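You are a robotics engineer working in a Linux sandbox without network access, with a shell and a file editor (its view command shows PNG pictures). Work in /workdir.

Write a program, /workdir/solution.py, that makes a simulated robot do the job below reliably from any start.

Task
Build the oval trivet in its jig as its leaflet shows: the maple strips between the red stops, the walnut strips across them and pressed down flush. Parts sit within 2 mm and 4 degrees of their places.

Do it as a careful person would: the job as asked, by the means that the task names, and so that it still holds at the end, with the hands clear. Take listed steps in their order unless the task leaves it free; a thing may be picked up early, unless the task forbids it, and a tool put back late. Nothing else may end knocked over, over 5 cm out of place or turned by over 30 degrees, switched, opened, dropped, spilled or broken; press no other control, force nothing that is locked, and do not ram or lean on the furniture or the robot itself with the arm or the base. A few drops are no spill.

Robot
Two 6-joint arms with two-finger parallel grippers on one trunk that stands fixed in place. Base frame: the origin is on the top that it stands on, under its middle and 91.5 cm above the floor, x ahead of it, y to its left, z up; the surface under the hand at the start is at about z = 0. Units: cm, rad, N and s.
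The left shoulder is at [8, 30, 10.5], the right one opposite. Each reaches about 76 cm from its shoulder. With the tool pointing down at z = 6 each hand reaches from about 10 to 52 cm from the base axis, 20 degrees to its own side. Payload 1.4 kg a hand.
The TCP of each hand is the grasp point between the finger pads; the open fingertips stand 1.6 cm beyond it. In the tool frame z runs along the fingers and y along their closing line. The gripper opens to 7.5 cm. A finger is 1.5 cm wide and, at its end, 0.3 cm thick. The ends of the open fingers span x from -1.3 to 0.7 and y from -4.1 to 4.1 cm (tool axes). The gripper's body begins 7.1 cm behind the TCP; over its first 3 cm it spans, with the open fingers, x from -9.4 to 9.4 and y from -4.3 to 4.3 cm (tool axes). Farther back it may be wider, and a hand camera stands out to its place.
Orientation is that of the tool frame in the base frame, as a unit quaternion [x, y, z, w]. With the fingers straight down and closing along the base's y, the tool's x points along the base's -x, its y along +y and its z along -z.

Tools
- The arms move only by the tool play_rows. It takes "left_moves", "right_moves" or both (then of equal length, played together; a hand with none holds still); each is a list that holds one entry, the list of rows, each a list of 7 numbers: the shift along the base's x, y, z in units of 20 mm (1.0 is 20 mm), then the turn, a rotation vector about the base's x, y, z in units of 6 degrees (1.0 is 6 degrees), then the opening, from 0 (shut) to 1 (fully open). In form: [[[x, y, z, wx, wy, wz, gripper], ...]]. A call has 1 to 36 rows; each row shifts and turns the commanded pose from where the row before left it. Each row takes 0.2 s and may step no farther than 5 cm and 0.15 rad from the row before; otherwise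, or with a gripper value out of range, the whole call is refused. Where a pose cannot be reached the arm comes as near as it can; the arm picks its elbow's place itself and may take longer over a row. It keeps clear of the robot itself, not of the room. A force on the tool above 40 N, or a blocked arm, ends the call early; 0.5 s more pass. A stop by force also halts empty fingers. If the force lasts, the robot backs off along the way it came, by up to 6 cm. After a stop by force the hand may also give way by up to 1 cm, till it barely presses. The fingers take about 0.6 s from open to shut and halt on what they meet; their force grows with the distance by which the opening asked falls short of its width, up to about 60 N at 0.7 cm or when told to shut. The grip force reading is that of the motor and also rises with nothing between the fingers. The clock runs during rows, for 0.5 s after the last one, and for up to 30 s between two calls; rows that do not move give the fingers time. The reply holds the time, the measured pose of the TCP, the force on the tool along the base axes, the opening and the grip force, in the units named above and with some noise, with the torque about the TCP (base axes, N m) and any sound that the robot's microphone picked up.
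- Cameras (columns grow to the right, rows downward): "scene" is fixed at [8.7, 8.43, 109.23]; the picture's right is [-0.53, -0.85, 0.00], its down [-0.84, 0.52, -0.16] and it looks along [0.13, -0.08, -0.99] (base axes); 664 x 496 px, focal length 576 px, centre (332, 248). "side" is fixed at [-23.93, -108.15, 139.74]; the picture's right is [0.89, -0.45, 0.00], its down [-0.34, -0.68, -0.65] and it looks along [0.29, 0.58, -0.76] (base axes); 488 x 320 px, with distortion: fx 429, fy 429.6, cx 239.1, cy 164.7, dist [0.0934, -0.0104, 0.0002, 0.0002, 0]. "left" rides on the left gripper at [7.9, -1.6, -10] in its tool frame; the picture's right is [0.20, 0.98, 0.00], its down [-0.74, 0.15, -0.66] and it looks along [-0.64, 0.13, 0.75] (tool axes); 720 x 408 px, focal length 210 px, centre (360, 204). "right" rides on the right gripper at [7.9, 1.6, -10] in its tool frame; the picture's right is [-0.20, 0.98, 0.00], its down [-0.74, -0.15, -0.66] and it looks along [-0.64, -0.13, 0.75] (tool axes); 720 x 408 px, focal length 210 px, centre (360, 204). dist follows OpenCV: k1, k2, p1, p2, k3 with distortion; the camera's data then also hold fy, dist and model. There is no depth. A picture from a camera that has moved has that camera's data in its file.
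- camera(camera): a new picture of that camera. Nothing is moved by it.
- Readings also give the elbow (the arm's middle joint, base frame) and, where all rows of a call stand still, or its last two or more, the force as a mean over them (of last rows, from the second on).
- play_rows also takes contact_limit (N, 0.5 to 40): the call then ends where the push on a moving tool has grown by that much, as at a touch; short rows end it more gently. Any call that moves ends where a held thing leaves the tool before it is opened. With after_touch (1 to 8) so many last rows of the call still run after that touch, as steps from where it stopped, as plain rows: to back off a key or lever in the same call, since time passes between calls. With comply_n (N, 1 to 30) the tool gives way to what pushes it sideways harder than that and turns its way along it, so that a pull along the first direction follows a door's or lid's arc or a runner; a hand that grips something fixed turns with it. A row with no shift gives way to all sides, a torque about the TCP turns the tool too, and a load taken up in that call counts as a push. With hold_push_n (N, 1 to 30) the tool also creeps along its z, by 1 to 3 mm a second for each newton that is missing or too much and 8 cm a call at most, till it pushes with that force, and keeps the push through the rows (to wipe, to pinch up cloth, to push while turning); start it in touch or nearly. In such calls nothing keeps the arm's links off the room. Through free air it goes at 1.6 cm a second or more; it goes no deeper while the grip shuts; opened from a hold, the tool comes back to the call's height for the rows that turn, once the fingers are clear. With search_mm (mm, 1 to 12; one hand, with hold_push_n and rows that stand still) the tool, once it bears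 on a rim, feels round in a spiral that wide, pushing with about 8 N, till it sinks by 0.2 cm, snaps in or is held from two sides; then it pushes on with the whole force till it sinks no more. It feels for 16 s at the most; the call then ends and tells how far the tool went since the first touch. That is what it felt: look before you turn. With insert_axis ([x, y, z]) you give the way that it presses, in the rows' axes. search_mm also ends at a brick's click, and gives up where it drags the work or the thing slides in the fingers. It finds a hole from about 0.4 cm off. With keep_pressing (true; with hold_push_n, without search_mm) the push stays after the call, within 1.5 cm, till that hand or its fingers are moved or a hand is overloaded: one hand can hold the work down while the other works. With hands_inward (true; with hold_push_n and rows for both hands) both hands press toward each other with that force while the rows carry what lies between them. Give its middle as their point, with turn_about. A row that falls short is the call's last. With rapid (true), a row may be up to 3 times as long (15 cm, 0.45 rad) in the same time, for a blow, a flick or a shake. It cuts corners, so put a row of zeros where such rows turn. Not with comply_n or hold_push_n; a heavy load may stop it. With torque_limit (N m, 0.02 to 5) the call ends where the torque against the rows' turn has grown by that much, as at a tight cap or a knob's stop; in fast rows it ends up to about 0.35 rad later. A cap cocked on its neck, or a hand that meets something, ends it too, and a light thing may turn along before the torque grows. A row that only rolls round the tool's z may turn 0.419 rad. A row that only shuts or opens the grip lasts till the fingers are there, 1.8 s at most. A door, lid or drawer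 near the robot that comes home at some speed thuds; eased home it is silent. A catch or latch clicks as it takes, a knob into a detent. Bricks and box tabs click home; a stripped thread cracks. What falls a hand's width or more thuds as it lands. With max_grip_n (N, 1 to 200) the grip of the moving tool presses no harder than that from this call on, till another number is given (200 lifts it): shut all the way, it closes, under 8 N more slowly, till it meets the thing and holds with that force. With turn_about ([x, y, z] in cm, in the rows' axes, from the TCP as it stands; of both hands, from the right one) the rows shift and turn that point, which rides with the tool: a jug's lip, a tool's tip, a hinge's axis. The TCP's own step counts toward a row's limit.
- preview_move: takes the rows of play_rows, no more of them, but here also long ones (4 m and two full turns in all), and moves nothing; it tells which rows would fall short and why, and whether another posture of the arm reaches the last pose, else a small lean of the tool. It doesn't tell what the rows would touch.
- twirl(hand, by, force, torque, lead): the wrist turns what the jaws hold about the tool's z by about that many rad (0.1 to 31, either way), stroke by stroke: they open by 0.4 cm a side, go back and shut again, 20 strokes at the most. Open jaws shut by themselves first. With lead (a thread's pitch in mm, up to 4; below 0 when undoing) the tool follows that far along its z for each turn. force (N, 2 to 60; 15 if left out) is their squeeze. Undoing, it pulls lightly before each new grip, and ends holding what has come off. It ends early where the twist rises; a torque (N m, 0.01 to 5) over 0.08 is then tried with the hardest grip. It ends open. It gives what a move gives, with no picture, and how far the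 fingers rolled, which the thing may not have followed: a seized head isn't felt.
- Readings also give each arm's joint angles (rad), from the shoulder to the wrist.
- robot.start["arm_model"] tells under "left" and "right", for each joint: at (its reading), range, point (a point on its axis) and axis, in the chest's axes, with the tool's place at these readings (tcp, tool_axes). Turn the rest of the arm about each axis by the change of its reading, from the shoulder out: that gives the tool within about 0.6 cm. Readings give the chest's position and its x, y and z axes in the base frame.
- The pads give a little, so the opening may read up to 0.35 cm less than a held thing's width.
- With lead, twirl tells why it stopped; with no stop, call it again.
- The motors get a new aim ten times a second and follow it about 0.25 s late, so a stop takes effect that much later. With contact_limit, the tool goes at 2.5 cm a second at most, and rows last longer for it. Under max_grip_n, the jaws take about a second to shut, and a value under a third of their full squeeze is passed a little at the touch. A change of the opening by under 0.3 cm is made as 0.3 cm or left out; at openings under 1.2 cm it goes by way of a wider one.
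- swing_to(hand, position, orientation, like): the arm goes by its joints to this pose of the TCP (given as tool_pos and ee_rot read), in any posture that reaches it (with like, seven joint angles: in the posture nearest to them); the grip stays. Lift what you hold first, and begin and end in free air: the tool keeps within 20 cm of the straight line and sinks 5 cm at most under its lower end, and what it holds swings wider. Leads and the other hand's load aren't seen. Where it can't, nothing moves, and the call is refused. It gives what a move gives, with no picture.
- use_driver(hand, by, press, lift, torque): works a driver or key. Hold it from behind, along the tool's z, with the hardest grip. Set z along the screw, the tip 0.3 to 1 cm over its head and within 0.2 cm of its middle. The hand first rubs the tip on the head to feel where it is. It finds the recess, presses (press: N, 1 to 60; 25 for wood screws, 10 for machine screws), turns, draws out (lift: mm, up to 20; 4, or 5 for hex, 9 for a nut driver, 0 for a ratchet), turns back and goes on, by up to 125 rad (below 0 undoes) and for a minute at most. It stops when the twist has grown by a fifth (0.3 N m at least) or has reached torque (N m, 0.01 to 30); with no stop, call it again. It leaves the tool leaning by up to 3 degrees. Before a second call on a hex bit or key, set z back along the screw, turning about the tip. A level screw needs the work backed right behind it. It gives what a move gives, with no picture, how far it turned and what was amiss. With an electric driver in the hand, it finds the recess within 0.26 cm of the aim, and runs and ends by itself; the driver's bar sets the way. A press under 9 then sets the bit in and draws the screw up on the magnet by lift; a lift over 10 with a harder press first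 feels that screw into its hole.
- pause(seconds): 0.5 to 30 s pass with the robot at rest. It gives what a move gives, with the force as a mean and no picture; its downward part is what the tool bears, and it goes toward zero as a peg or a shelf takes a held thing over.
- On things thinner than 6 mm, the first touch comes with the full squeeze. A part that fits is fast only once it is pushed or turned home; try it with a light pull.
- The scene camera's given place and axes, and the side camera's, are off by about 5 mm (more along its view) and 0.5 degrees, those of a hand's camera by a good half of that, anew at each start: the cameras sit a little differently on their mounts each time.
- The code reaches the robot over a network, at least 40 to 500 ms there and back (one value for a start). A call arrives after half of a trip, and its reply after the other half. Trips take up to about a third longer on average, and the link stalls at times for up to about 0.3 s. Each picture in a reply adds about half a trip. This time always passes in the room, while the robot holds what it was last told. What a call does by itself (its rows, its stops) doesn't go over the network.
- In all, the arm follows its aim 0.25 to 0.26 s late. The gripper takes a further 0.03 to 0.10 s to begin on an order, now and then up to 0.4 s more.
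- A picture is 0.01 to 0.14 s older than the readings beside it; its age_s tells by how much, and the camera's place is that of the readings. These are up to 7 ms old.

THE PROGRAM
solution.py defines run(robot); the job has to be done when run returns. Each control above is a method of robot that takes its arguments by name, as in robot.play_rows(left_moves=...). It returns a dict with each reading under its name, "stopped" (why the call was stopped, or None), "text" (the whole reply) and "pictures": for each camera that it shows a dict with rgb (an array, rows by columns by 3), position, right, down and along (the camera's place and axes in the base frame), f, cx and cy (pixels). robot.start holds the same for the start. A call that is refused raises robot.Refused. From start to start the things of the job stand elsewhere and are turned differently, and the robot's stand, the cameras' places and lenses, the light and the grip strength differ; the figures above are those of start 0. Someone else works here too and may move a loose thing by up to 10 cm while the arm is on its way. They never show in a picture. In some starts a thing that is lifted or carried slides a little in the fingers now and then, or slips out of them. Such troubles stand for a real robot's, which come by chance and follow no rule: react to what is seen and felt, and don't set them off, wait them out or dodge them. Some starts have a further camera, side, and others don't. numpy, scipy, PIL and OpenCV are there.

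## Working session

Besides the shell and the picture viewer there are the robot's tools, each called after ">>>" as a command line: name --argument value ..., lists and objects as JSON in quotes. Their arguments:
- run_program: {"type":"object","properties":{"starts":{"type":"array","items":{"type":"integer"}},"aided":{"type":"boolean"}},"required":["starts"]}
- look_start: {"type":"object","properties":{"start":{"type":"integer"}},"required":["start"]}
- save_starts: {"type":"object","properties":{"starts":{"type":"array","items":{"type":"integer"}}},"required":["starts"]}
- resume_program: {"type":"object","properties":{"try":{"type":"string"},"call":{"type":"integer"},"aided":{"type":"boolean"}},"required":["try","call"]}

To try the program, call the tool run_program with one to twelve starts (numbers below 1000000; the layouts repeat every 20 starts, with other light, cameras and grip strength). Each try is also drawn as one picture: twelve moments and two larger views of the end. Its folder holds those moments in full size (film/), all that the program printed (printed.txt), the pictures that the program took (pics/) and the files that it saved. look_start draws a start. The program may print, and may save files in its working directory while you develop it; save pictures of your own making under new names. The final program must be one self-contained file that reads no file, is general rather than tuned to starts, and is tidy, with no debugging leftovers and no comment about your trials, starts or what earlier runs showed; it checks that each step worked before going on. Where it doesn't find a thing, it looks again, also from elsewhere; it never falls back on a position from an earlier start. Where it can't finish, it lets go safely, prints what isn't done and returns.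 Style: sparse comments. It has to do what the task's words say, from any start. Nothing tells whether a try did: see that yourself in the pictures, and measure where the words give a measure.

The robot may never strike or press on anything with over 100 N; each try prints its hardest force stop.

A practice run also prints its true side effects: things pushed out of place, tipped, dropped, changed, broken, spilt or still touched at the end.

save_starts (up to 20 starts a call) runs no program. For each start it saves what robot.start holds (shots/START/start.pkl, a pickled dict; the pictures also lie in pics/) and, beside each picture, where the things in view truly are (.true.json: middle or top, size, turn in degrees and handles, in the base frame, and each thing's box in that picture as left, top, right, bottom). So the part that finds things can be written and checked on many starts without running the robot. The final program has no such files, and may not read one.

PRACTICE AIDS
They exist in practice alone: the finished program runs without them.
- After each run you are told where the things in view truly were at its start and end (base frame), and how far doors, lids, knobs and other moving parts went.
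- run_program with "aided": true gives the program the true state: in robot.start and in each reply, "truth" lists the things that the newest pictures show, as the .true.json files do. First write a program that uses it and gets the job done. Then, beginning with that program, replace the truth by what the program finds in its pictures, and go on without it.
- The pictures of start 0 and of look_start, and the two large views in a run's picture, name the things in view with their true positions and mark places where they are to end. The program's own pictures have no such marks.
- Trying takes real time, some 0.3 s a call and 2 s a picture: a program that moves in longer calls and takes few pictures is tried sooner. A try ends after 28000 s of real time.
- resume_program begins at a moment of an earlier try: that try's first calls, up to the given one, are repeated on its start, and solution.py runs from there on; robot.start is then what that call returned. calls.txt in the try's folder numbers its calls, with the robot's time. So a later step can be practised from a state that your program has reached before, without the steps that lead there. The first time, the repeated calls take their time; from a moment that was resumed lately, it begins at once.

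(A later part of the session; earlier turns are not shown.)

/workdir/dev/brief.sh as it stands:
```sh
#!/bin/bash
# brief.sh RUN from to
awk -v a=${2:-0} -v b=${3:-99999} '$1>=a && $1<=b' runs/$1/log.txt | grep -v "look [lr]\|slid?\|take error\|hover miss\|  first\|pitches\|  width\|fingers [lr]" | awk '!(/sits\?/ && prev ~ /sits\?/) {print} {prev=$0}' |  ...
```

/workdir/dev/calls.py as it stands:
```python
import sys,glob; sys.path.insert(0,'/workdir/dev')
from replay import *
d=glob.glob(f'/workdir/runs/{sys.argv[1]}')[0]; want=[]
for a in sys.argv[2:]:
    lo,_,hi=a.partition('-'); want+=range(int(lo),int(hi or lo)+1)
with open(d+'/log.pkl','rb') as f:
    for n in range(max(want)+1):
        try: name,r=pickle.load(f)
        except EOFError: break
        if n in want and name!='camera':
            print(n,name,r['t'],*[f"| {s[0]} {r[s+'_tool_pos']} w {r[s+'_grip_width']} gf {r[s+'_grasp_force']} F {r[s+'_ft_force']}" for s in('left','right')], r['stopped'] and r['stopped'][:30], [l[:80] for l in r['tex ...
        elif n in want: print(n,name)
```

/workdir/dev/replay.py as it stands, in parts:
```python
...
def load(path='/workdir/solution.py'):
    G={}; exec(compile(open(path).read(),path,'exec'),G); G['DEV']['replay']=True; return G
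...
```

View /workdir/view/r.png

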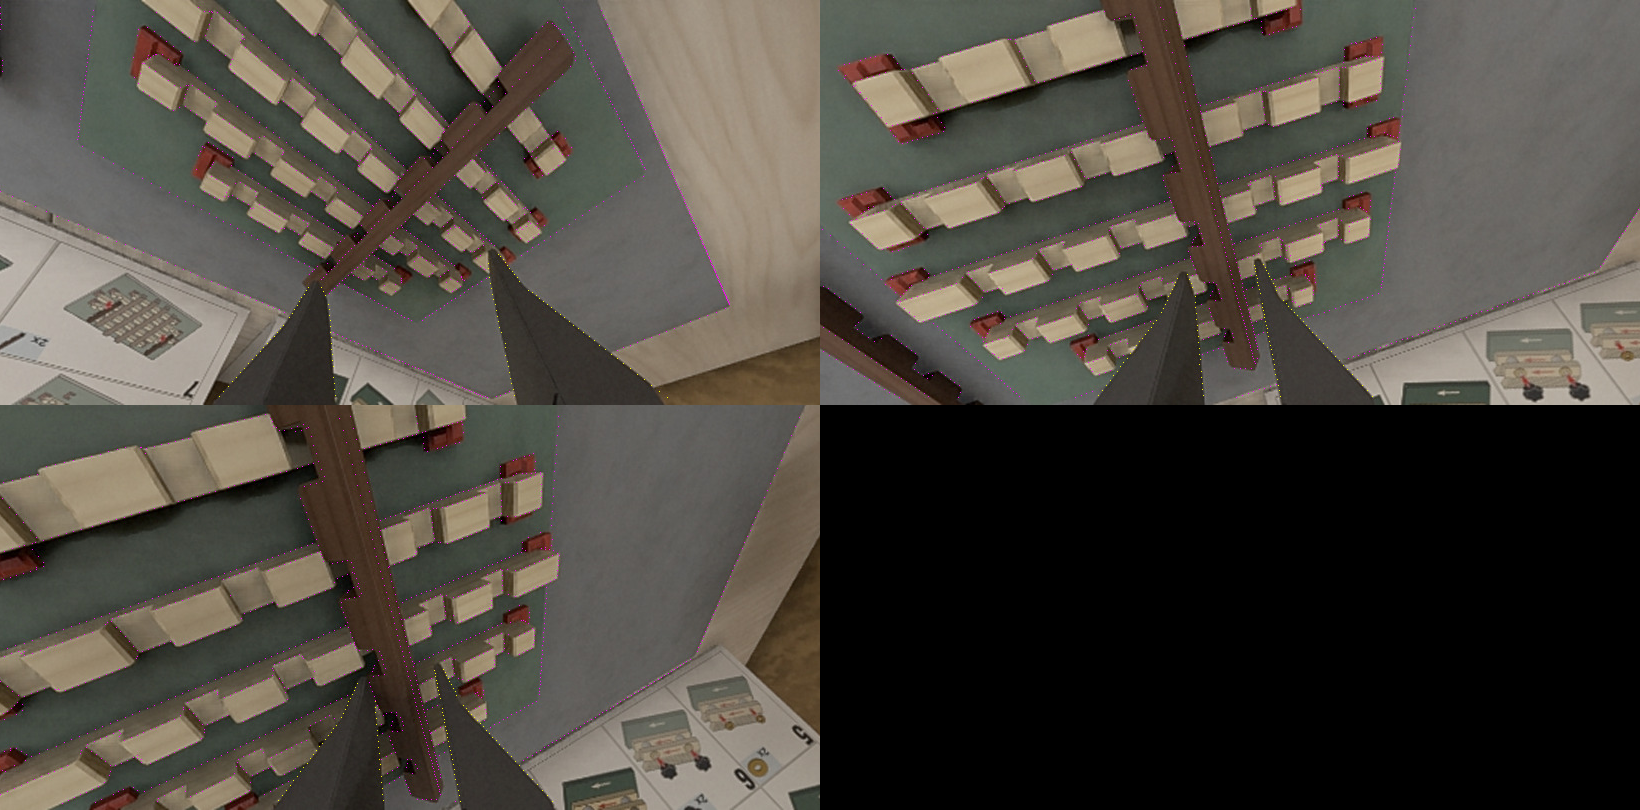

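View /workdir/runs/019_start22/film.png

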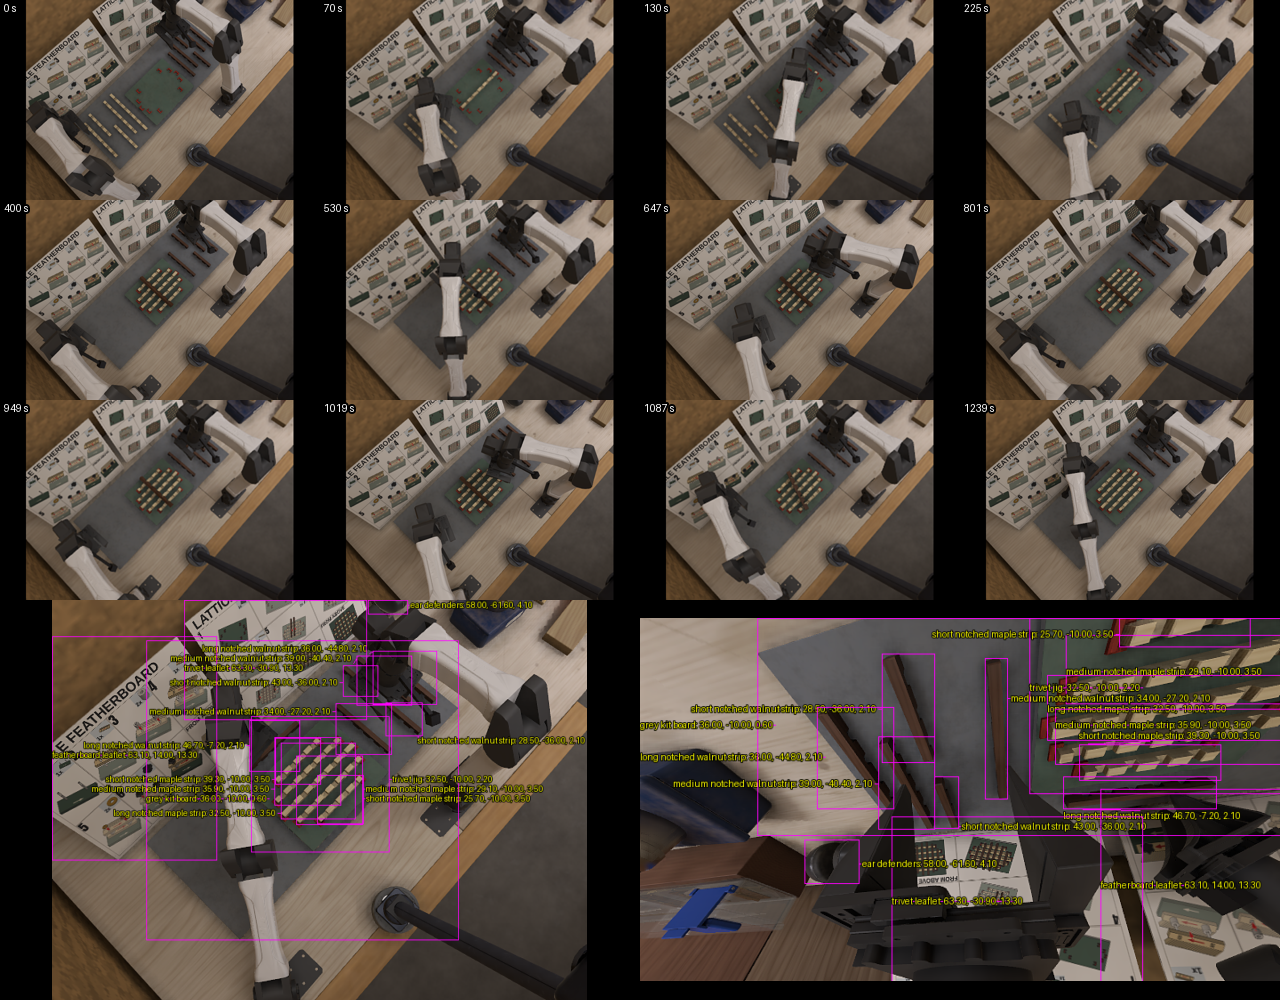

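```bash
cd /workdir && for s in 25 20 26; do echo == $s; grep "INJECTED\|SETBACK\|STOPPED\|put down\|  truth" runs/019_start$s/log.txt | grep -v "SETBACK \(inj\|stopped\|out of\)" | awk '/truth/{k=$0; sub(/^ *[0-9]+ */,"",k); if(k==p||k=="truth")next; p=k} {print}' | sed -e 's/; the commanded.*//; s/(the readings.*//; s/hand out of reach, approached as far as the arm can//' | cut -c1-150; done
```

```text
== 25
  4    truth mm:[ 0.5 36.2  2.1]@7/0 lw:[  3.2 -21.    2.1]@176/0
 39 INJECTED DROP (4, 21.2, 1) 18 of 29 [37.7 11.   9.5]
 46    truth mm:[ 0.5 36.2  2.1]@7/0 mm:[ 7.2 11.2  3.2]@-51/90 lw:[  3.2 -21.    2.1]@176/0
 78 put down at [46.7  3.7  2.1] -90
117 INJECTED DROP (4, 21.2, -1) 12 of 31 [37.5 29.5  9.8]
124    truth sm:[-3.7 25.9  2.1]@-1/0 mm:[ 3.2 29.5  1.8]@-10/90 sm:[ 8.5 30.8  2.1]@-4/0 lw:[  3.2 -21.    2.1]@176/0
149 put down at [46.7 -1.3  2.1] -90
192 INJECTED DROP (4, 14.2, 2) 18 of 29 [39.4 13.2 11.1]
199    truth sm:[ 6.4 15.5  1.8]@-20/90 sm:[ 8.5 30.8  2.1]@-4/0 lw:[  3.2 -21.    2.1]@176/0
224 put down at [46.7  0.7  2.1] 90
271 INJECTED DROP (4, 14.2, -2) 8 of 28 [41.3 29.3  9.5]
278    truth sm:[6.8 0.  3.5]@90/0 sm:[ 8.6 28.1  2.1]@-8/0 lw:[  3.2 -21.    2.1]@176/0
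314 INJECTED DROP (5, 20.0, 0.5) 11 of 16 [31.2  6.  10. ]
321    truth sm:[6.8 0.  3.5]@90/0 lw:[ 1.3 -7.2  5.3]@178/0
361 INJECTED DROP (5, 20.0, -0.5) 21 of 22 [31.1  4.   9.8]
368    truth sm:[6.8 0.  3.5]@90/0 lw:[ 0.  -2.   4.1]@0/41 lw:[0.  1.7 3.5]@-180/0
375 SETBACK the strip is not where it was seen
391 SETBACK the strip is not where it was seen
423 SETBACK the strip is not where it was seen
434 SETBACK the strip is not where it was seen
435 STOPPED left None ['left : row 5 (row 5: the arm would meet the other arm; short by 0.4 cm and 0.017 rad)']
467 SETBACK the strip is not where it was seen
478 SETBACK the strip is not where it was seen
497 SETBACK the strip has moved
528 SETBACK the strip is not where it was seen
539 SETBACK the strip is not where it was seen
553 SETBACK the strip is not where it was seen
585 SETBACK the strip is not where it was seen
596 SETBACK the strip is not where it was seen
597 STOPPED left None ['left : row 5 (row 5: the arm would meet the other arm; short by 1.0 cm and 0.035 rad)']
== 20
  4    truth mm:[ 4.2 36.7  2.1]@168/0
 17 INJECTED DROP (4, 23.8, 0) 8 of 29 [30.   9.5  9.7]
 24    truth mm:[ 4.2 36.7  2.1]@168/0 lm:[ 3.4 16.3  2.1]@-5/0
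 75 INJECTED DROP (4, 21.2, -1) 20 of 26 [24.7 -3.5  9.4]
 82    truth mm:[1.7 5.6 5.3]@103/0
137 INJECTED DROP (4, 14.2, -2) 16 of 29 [29.4  4.4  9.8]
144    truth mm:[-3.4  0.   3.5]@90/0 sm:[ 6.3 15.8  2.1]@-21/0
184 INJECTED DROP (5, 20.0, 0.5) 12 of 18 [25.8 -5.5 10. ]
191    truth mm:[-3.4  0.   3.5]@90/0 lw:[ 2.3 -8.7  4.7]@0/56
197 SETBACK the strip is not where it was seen
212 SETBACK the strip is not where it was seen
248 SETBACK the strip is not where it was seen
260 SETBACK the strip is not where it was seen
280 SETBACK the strip isn't between the fingers
311    truth mm:[-3.4  0.1  3.5]@90/0 lw:[ 2.2 -8.6  4.7]@0/50
319 SETBACK the strip has moved
331 SETBACK the strip is not where it was seen
351 SETBACK the strip isn't between the fingers
382    truth mm:[-3.4  0.1  3.5]@90/0 lw:[ 2.3 -9.7  5.3]@-4/180
409 put down at [ 40.4 -10.8   1.8] 90
437 put down at [40.4 -7.8  2.1] 90
546 SETBACK the strip is not where it was seen
552    truth mm:[-3.4  0.1  3.5]@90/0 sw:[  0.2 -21.    2.1]@-1/0
565 INJECTED DROP (5, 10.6, 2.5) 16 of 21 [24.9  3.   9.8]
575    truth mm:[-3.4  0.1  3.5]@90/0 sw:[0.2 1.6 5.3]@0/0
604 SETBACK the strip was not found
610    truth mm:[-3.4  0.   3.5]@90/0 sw:[0.2 3.2 5. ]@0/90
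637 put down at [ 26.3 -20.7   2.1] 180
== 26
  4    truth lw:[  2.3 -37.2   2.1]@-171/0
 65 INJECTED DROP (4, 21.2, -1) 28 of 29 [30.6 -0.8  9.3]
 72    truth mm:[-3.3  0.4  4.1]@-89/0 lw:[  2.3 -37.2   2.1]@-171/0
109 INJECTED DROP (4, 14.2, 2) 26 of 29 [41.  -0.9  9.6]
116    truth sm:[6.7 1.3 3.8]@-91/3 lw:[  2.3 -37.2   2.1]@-171/0
182 INJECTED DROP (5, 20.0, 0.5) 6 of 17 [ 36.1 -15.    9.7]
189    truth lw:[  2.3 -37.2   2.1]@-171/0 lw:[  4.7 -20.3   2.1]@-1/0
227 INJECTED DROP (5, 20.0, -0.5) 11 of 24 [ 33.7 -20.    9.8]
234    truth lw:[  2.6 -33.    2.9]@-166/71 sw:[ 10.5 -24.8   1.8]@0/90
259 put down at [48.1 -6.8  2.1] -90
306 INJECTED DROP (5, 17.2, 1.5) 7 of 16 [33.2 -6.8 10.1]
313    truth mw:[  1.4 -13.7   2.1]@-1/0 sw:[ 10.5 -24.8   1.8]@0/90
325 STOPPED right stopped in row 3 (right hand): the force on the tool passed its limit at 44 N 
348 STOPPED right stopped in row 3 (right hand): the force on the tool passed its limit at 43 N 
385 STOPPED right stopped in row 3 (right hand): the force on the tool passed its limit at 50 N 
390 STOPPED right None ['right : row 12 (row 12: the arm would meet the other arm; short by 0.9 cm and 0.035 rad)']
411 STOPPED right stopped in row 4 (right hand): the force on the tool passed its limit at 43 N 
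439    truth sw:[ 10.5 -24.8   1.8]@0/90
484 SETBACK the strip isn't between the fingers
490 STOPPED right None ['right : row 12 (row 12: the arm would meet the other arm; short by 1.2 cm and 0.052 rad)']
558 put down at [ 36.1 -20.8   2.1] -45
577 INJECTED DROP (5, 10.6, 2.5) 17 of 19 [32.7  7.9  9.9]
584    truth sw:[0.3 7.1 5.3]@-4/0
593 SETBACK the strip has moved
594 STOPPED left None ['left : row 6 (row 6: the arm would meet the other arm; short by 0.7 cm and 0.035 rad)']
595 STOPPED right None ['right : row 2 (row 2: the arm would meet the other arm; short by 1.2 cm and 0.0 rad)']
600 STOPPED right None ['right : row 12 (row 12: the arm would meet the other arm; short by 0.7 cm and 0.035 rad)']
```

```bash
cd /workdir && dev/brief.sh 019_start26 470 486 200; echo; grep -A12 "^58[7-9] STEP\|^590 STEP" runs/019_start26/log.txt | cut -c1-220 | head -16; echo; dev/brief.sh 019_start20 540 552 200; dev/brief.sh 019_start20 575 620 200
```

```text
471 STEP (5, 17.2, 1.5)
473   rolls 0:0.60/103/0.96=-0.00 0:0.61/103/0.94=-0.00 0:0.60/108/0.91=-0.05 1:0.22/127/0.72=-0.65 2:0.48/123/0.91=-0.19 3:0.24/139/0.73=-0.63 0:0.60/103/0.96=0.00 0:0.47/105/0.89=-0.14 0:0.60/108/0.
473   sits? [-0.03  0.03  0.04  0.22  0.07] 0.63 TRUE [-0. -0.  0.] yaw 0.0 tilt 0
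476   pressed lag [0.03 -0.01 -0.56 | -0.4 0.6 -0.2] [0.7 0.8 9.8]
477 STEP (5, 17.2, 1.5)
479   rolls 0:0.52/103/0.95=-0.05 0:0.55/105/0.94=-0.03 0:0.65/109/0.90=-0.00 1:0.27/141/0.73=-0.65 2:0.51/129/0.90=-0.16 3:0.23/154/0.67=-0.81 0:0.52/103/0.95=-0.05 0:0.55/105/0.94=-0.03 0:0.65/109/0
479   sits? [-0.27  0.11  0.08  1.12  1.31] 0.49 TRUE [-0.  0.  0.] yaw 0.0 tilt 0
479 take right [1.42 0.00 0.11 | 0.0 -10.0 0.0] [1. 1.]
484 SETBACK the strip isn't between the fingers

587 STEP (5, 10.6, 2.5)
589     look r [-0.03 -0.04 0.02 | -0.0 0.2 0.1] sd 0.29 0.72 10:0.74/128 board:0.73/267 jig:0.71/1383 fingers:0.81/111
589   first 0:0.74=0.00 1:0.21=-0.75 2:0.48=-0.40 3:0.22=-0.71
589   rolls 0:0.75/133/0.96=0.00 1:0.23/142/0.89=-0.77 2:0.49/139/0.93=-0.42 3:0.29/136/0.95=-0.58 0:0.75/133/0.96=-0.00 1:0.23/142/0.89=-0.77 2:0.49/139/0.93=-0.42 3:0.32/137/0.96=-0.57
589   pitches [1.65 1.38 0.   0.95 1.13]
589   sits? [ 0.31 -1.02 -1.79  1.79  1.81] 0.74 TRUE [ 0.3 -1.4  1.8] yaw -4.0 tilt 0
589   sits? [ 0.31 -1.02 -1.79  1.79  1.81] 0.74 TRUE [ 0.3 -1.4  1.8] yaw -4.0 tilt 0
589 take right [-2.03 0.00 0.03 | 0.0 -20.0 0.0] [1. 1.]
591     look r [0.07 -0.02 0.04 | 0.1 -0.0 -0.0] sd 0.33 0.71 10:0.86/79 10:0.52/69 board:0.79/263 jig:0.70/1776 fingers:0.78/115
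591   take error 2.2 [0.07 0.16 0.15 | 2.4 3.0 0.4] 0.52
593     look r [-0.12 0.08 0.01 | -0.0 0.0 0.2] sd 0.23 0.7 10:0.83/68 10:0.35/88 board:0.82/286 jig:0.69/1786 fingers:0.67/115
593 SETBACK the strip has moved
594 STOPPED left None ['left hand out of reach, approached as far as the arm can: row 6 (row 6: the arm would meet the other arm; short by 0.7 cm and 0.035 rad)']

541   pressed lag [0.07 0.04 -0.65 | -0.5 0.4 -0.2] [-2.9 -1.8 21.6]
542 STEP (5, 17.2, -1.5)
544   rolls 0:0.82/156/0.94=0.00 0:0.13/205/0.79=-1.15 0:0.57/202/0.83=-0.70 1:0.22/211/0.73=-1.03 2:0.49/129/0.89=-0.54 3:0.38/231/0.74=-1.00
544   sits? [ 0.04  0.09 -0.   -0.19 -0.  ] 0.82 TRUE [0.  0.1 0. ] yaw 0.0 tilt 0
544 STEP (5, 10.6, 2.5)
546   rolls 0:0.00/140/0.00=-0.00 1:0.01/141/0.00=-0.03 2:0.00/146/0.00=-0.06 3:0.00/142/0.00=-0.03 0:0.02/96/0.00=-0.01 1:0.03/112/0.01=-0.00 2:0.02/102/0.00=-0.01 3:0.01/110/0.00=0.00
546 SETBACK the strip is not where it was seen
552 survey kit [26.28 -4.53] 0 10.6:[  0.4 -21.2   2.1]@-0
552    truth mm:[-3.4  0.1  3.5]@90/0 sw:[  0.2 -21.    2.1]@-1/0
575 survey kit [26.34 -4.51] 0
575    truth mm:[-3.4  0.1  3.5]@90/0 sw:[0.2 1.6 5.3]@0/0
578   sits? [ 0.05  0.03  0.01 -0.06 -0.07] 0.6 TRUE [0. 0. 0.] yaw 0.0 tilt 0
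578 STEP (5, 10.6, 2.5)
580   rolls 0:0.89/128/0.88=0.00 1:0.17/132/0.81=-1.16 2:0.56/133/0.86=-0.44 3:0.48/136/0.79=-0.85
580   sits? [ 10.45 -34.76 -34.83  -1.4   -1.4 ] 0.91 TRUE [ 0.  -3.3 -0. ] yaw 0.0 tilt 0
580 take right [1.37 0.00 0.03 | 0.0 -20.0 0.0] [1. 1.]
591   down [ 0.01  0.01 -0.01  0.66  0.67] lag [-0.05 0.03 -0.17 | 0.1 -0.0 0.2] [0.8 0.4 1.7] TRUE [-0.1  0.1  0.8] yaw 0.0 tilt 0
593   down [ 0.09 -0.03  0.05  0.25  0.31] lag [-0.10 -0.03 -0.08 | -0.2 0.3 -0.4] [-1.3 -2.1 -0.4] TRUE [-0.  -0.   0.4] yaw 0.0 tilt 1
596 STEP (5, 10.6, 2.5)
598   rolls 0:0.75/99/0.90=-0.02 0:0.79/104/0.88=0.00 0:0.57/110/0.79=-0.45 1:0.22/110/0.72=-0.94 2:0.40/107/0.91=-0.49 3:0.25/141/0.67=-0.86
598   sits? [-0.01 -0.07  0.07  0.19  0.06] 0.74 TRUE [0. 0. 0.] yaw 0.0 tilt 0
601   pressed lag [-0.01 0.06 -0.55 | -0.1 0.3 0.0] [-1.1 -1.9 10.7]
602 STEP (5, 10.6, 2.5)
604   rolls 0:0.78/103/0.90=0.00 0:0.78/102/0.89=-0.04 0:0.56/106/0.80=-0.50 1:0.32/111/0.73=-0.77 2:0.39/105/0.86=-0.58 3:0.38/123/0.71=-0.64
604   sits? [ 0.05 -0.01  0.07 -0.06  0.01] 0.79 TRUE [ 0.  0. -0.] yaw 0.0 tilt 0
604 STEP (5, 10.6, -2.5)
604 SETBACK the strip was not found
610 survey kit [26.32 -4.58] 0 10.6:[0.7 3.5 5.3]@-0
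610    truth mm:[-3.4  0.   3.5]@90/0 sw:[0.2 3.2 5. ]@0/90
613   sits? [ 0.04  0.01  0.05 -0.08 -0.02] 0.78 TRUE [0. 0. 0.] yaw 0.0 tilt 0
613 STEP (5, 10.6, -2.5)
615   rolls 0:0.37/111/0.99=-0.75 1:0.47/137/0.90=-0.80 2:0.27/136/0.99=-0.90 3:0.85/119/0.98=0.00 0:0.37/111/0.99=-0.75 1:0.42/129/0.99=-0.72 2:0.28/134/0.99=-0.90 3:0.85/119/0.98=-0.00
617   rolls 0:0.41/103/0.98=-0.64 1:0.43/133/0.90=-0.73 2:0.29/127/0.98=-0.81 3:0.81/113/0.99=-0.00 0:0.41/103/0.98=-0.64 1:0.40/128/0.97=-0.67 2:0.31/97/0.94=-0.83 3:0.81/113/0.99=0.00
617 take left [-1.92 0.00 -0.15 | 0.0 0.0 0.0] [1. 1.]
```

```bash
cd /workdir && awk '$1>=318 && $1<=325' runs/019_start26/log.txt | grep -v look | cut -c1-170; python3 dev/calls.py 019_start26 319-325 | cut -c1-30,75-200; awk '$1>=446 && $1<=462' runs/019_start26/log.txt | grep  "take\|width" | cut -c1-170; cat runs/018_*/log.txt | grep "take error 0" | awk '{print $7}' | sort -n | awk '{a[NR]=$1} END{print NR, a[int(NR*.5)], a[int(NR*.9)], a[int(NR*.99)], a[NR]}'
python3 - <<'E'
import sys,glob,numpy as np
sys.path.insert(0,'/workdir/dev'); from replay import replies
import pickle
E=[]
for d in glob.glob('/workdir/runs/01[368]_*'):
    with open(d+'/log.pkl','rb') as f:
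        while True:
            try: n,r=pickle.load(f)
            except EOFError: break
            if n=='play_rows': E+=[r[s+'_joint angles'][3] for s in ('left','right')]
print(np.percentile(E,[0,0.1,1,5,50,100]))
E
```

```text
318   rolls 0:0.86/189/0.93=0.00 1:0.61/163/0.96=-0.37 2:0.54/194/0.87=-0.57 3:0.38/144/0.99=-0.83
318   pitches [1.4  1.32 0.   1.   1.28]
318   sits? [  1.42 -18.77 -18.95  -1.4   -1.4 ] 0.86 TRUE [ 0.  -3.4  0. ] yaw 0.0 tilt 0
318   sits? [  1.42 -18.77 -18.95  -1.4   -1.4 ] 0.86 TRUE [ 0.  -3.4  0. ] yaw 0.0 tilt 0
318 take right [-2.03 0.00 0.03 | 0.0 -20.0 0.0] [0.15 1.  ]
320   take error 2.2 [0.01 0.01 0.04 | 1.1 0.5 1.1] 0.88
322   take error 0 [0.01 0.08 0.70 | 0.6 0.2 0.2] 0.93
324   take error 0 [0.00 0.10 0.67 | 0.1 0.6 0.2] 0.95
325 STOPPED right stopped in row 3 (right hand): the force on the tool passed its limit at 44 N (the readings are from after the stop); the commanded pose is now the meas
325 SETBACK stopped in row 3 (right hand): the force on the tool passed its limit at 44 N (the readings are from after the stop); the commanded pose is now the measured o
319 play_rows 693.2 | l [28.260.0] | r [31.74, -13.6, 6.19] w 2.35 gf 0.1 F [-0.2, -0.3, 0.9] None []
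320 camera
321 play_rows 695.4 | l [28.26 -0.3] | r [31.69, -13.62, 4.49] w 2.32 gf 0.0 F [-3.7, -4.5, 19.8] None []
322 camera
323 play_rows 697.2 | l [28.26.3] | r [31.57, -13.83, 4.03] w 2.32 gf 0.0 F [-5.3, -3.7, 28.8] None []
324 camera
325 play_rows 699.2 | l [28.25.5] | r [31.68, -13.74, 4.49] w 2.35 gf 0.0 F [-2.6, -2.1, 18.5] stopped in row 3 (right hand): []
447   take error 0 [0.37 0.16 0.37 | 0.5 0.3 0.0] 0.78
449   take error 0 [0.34 0.14 0.38 | 0.4 0.7 0.1] 0.8
451   take error 0 [0.33 0.12 0.38 | 0.1 0.9 0.1] 0.78
453   take error 0 [0.34 0.12 0.39 | 0.4 0.6 0.4] 0.78
454   width 1.08 lag [-0.01 -0.49 0.05 | -1.2 -0.2 -0.2]
137 0.08 0.19 0.28 0.36
[0.501    0.775483 0.93071  1.244    1.824    2.822   ]
```

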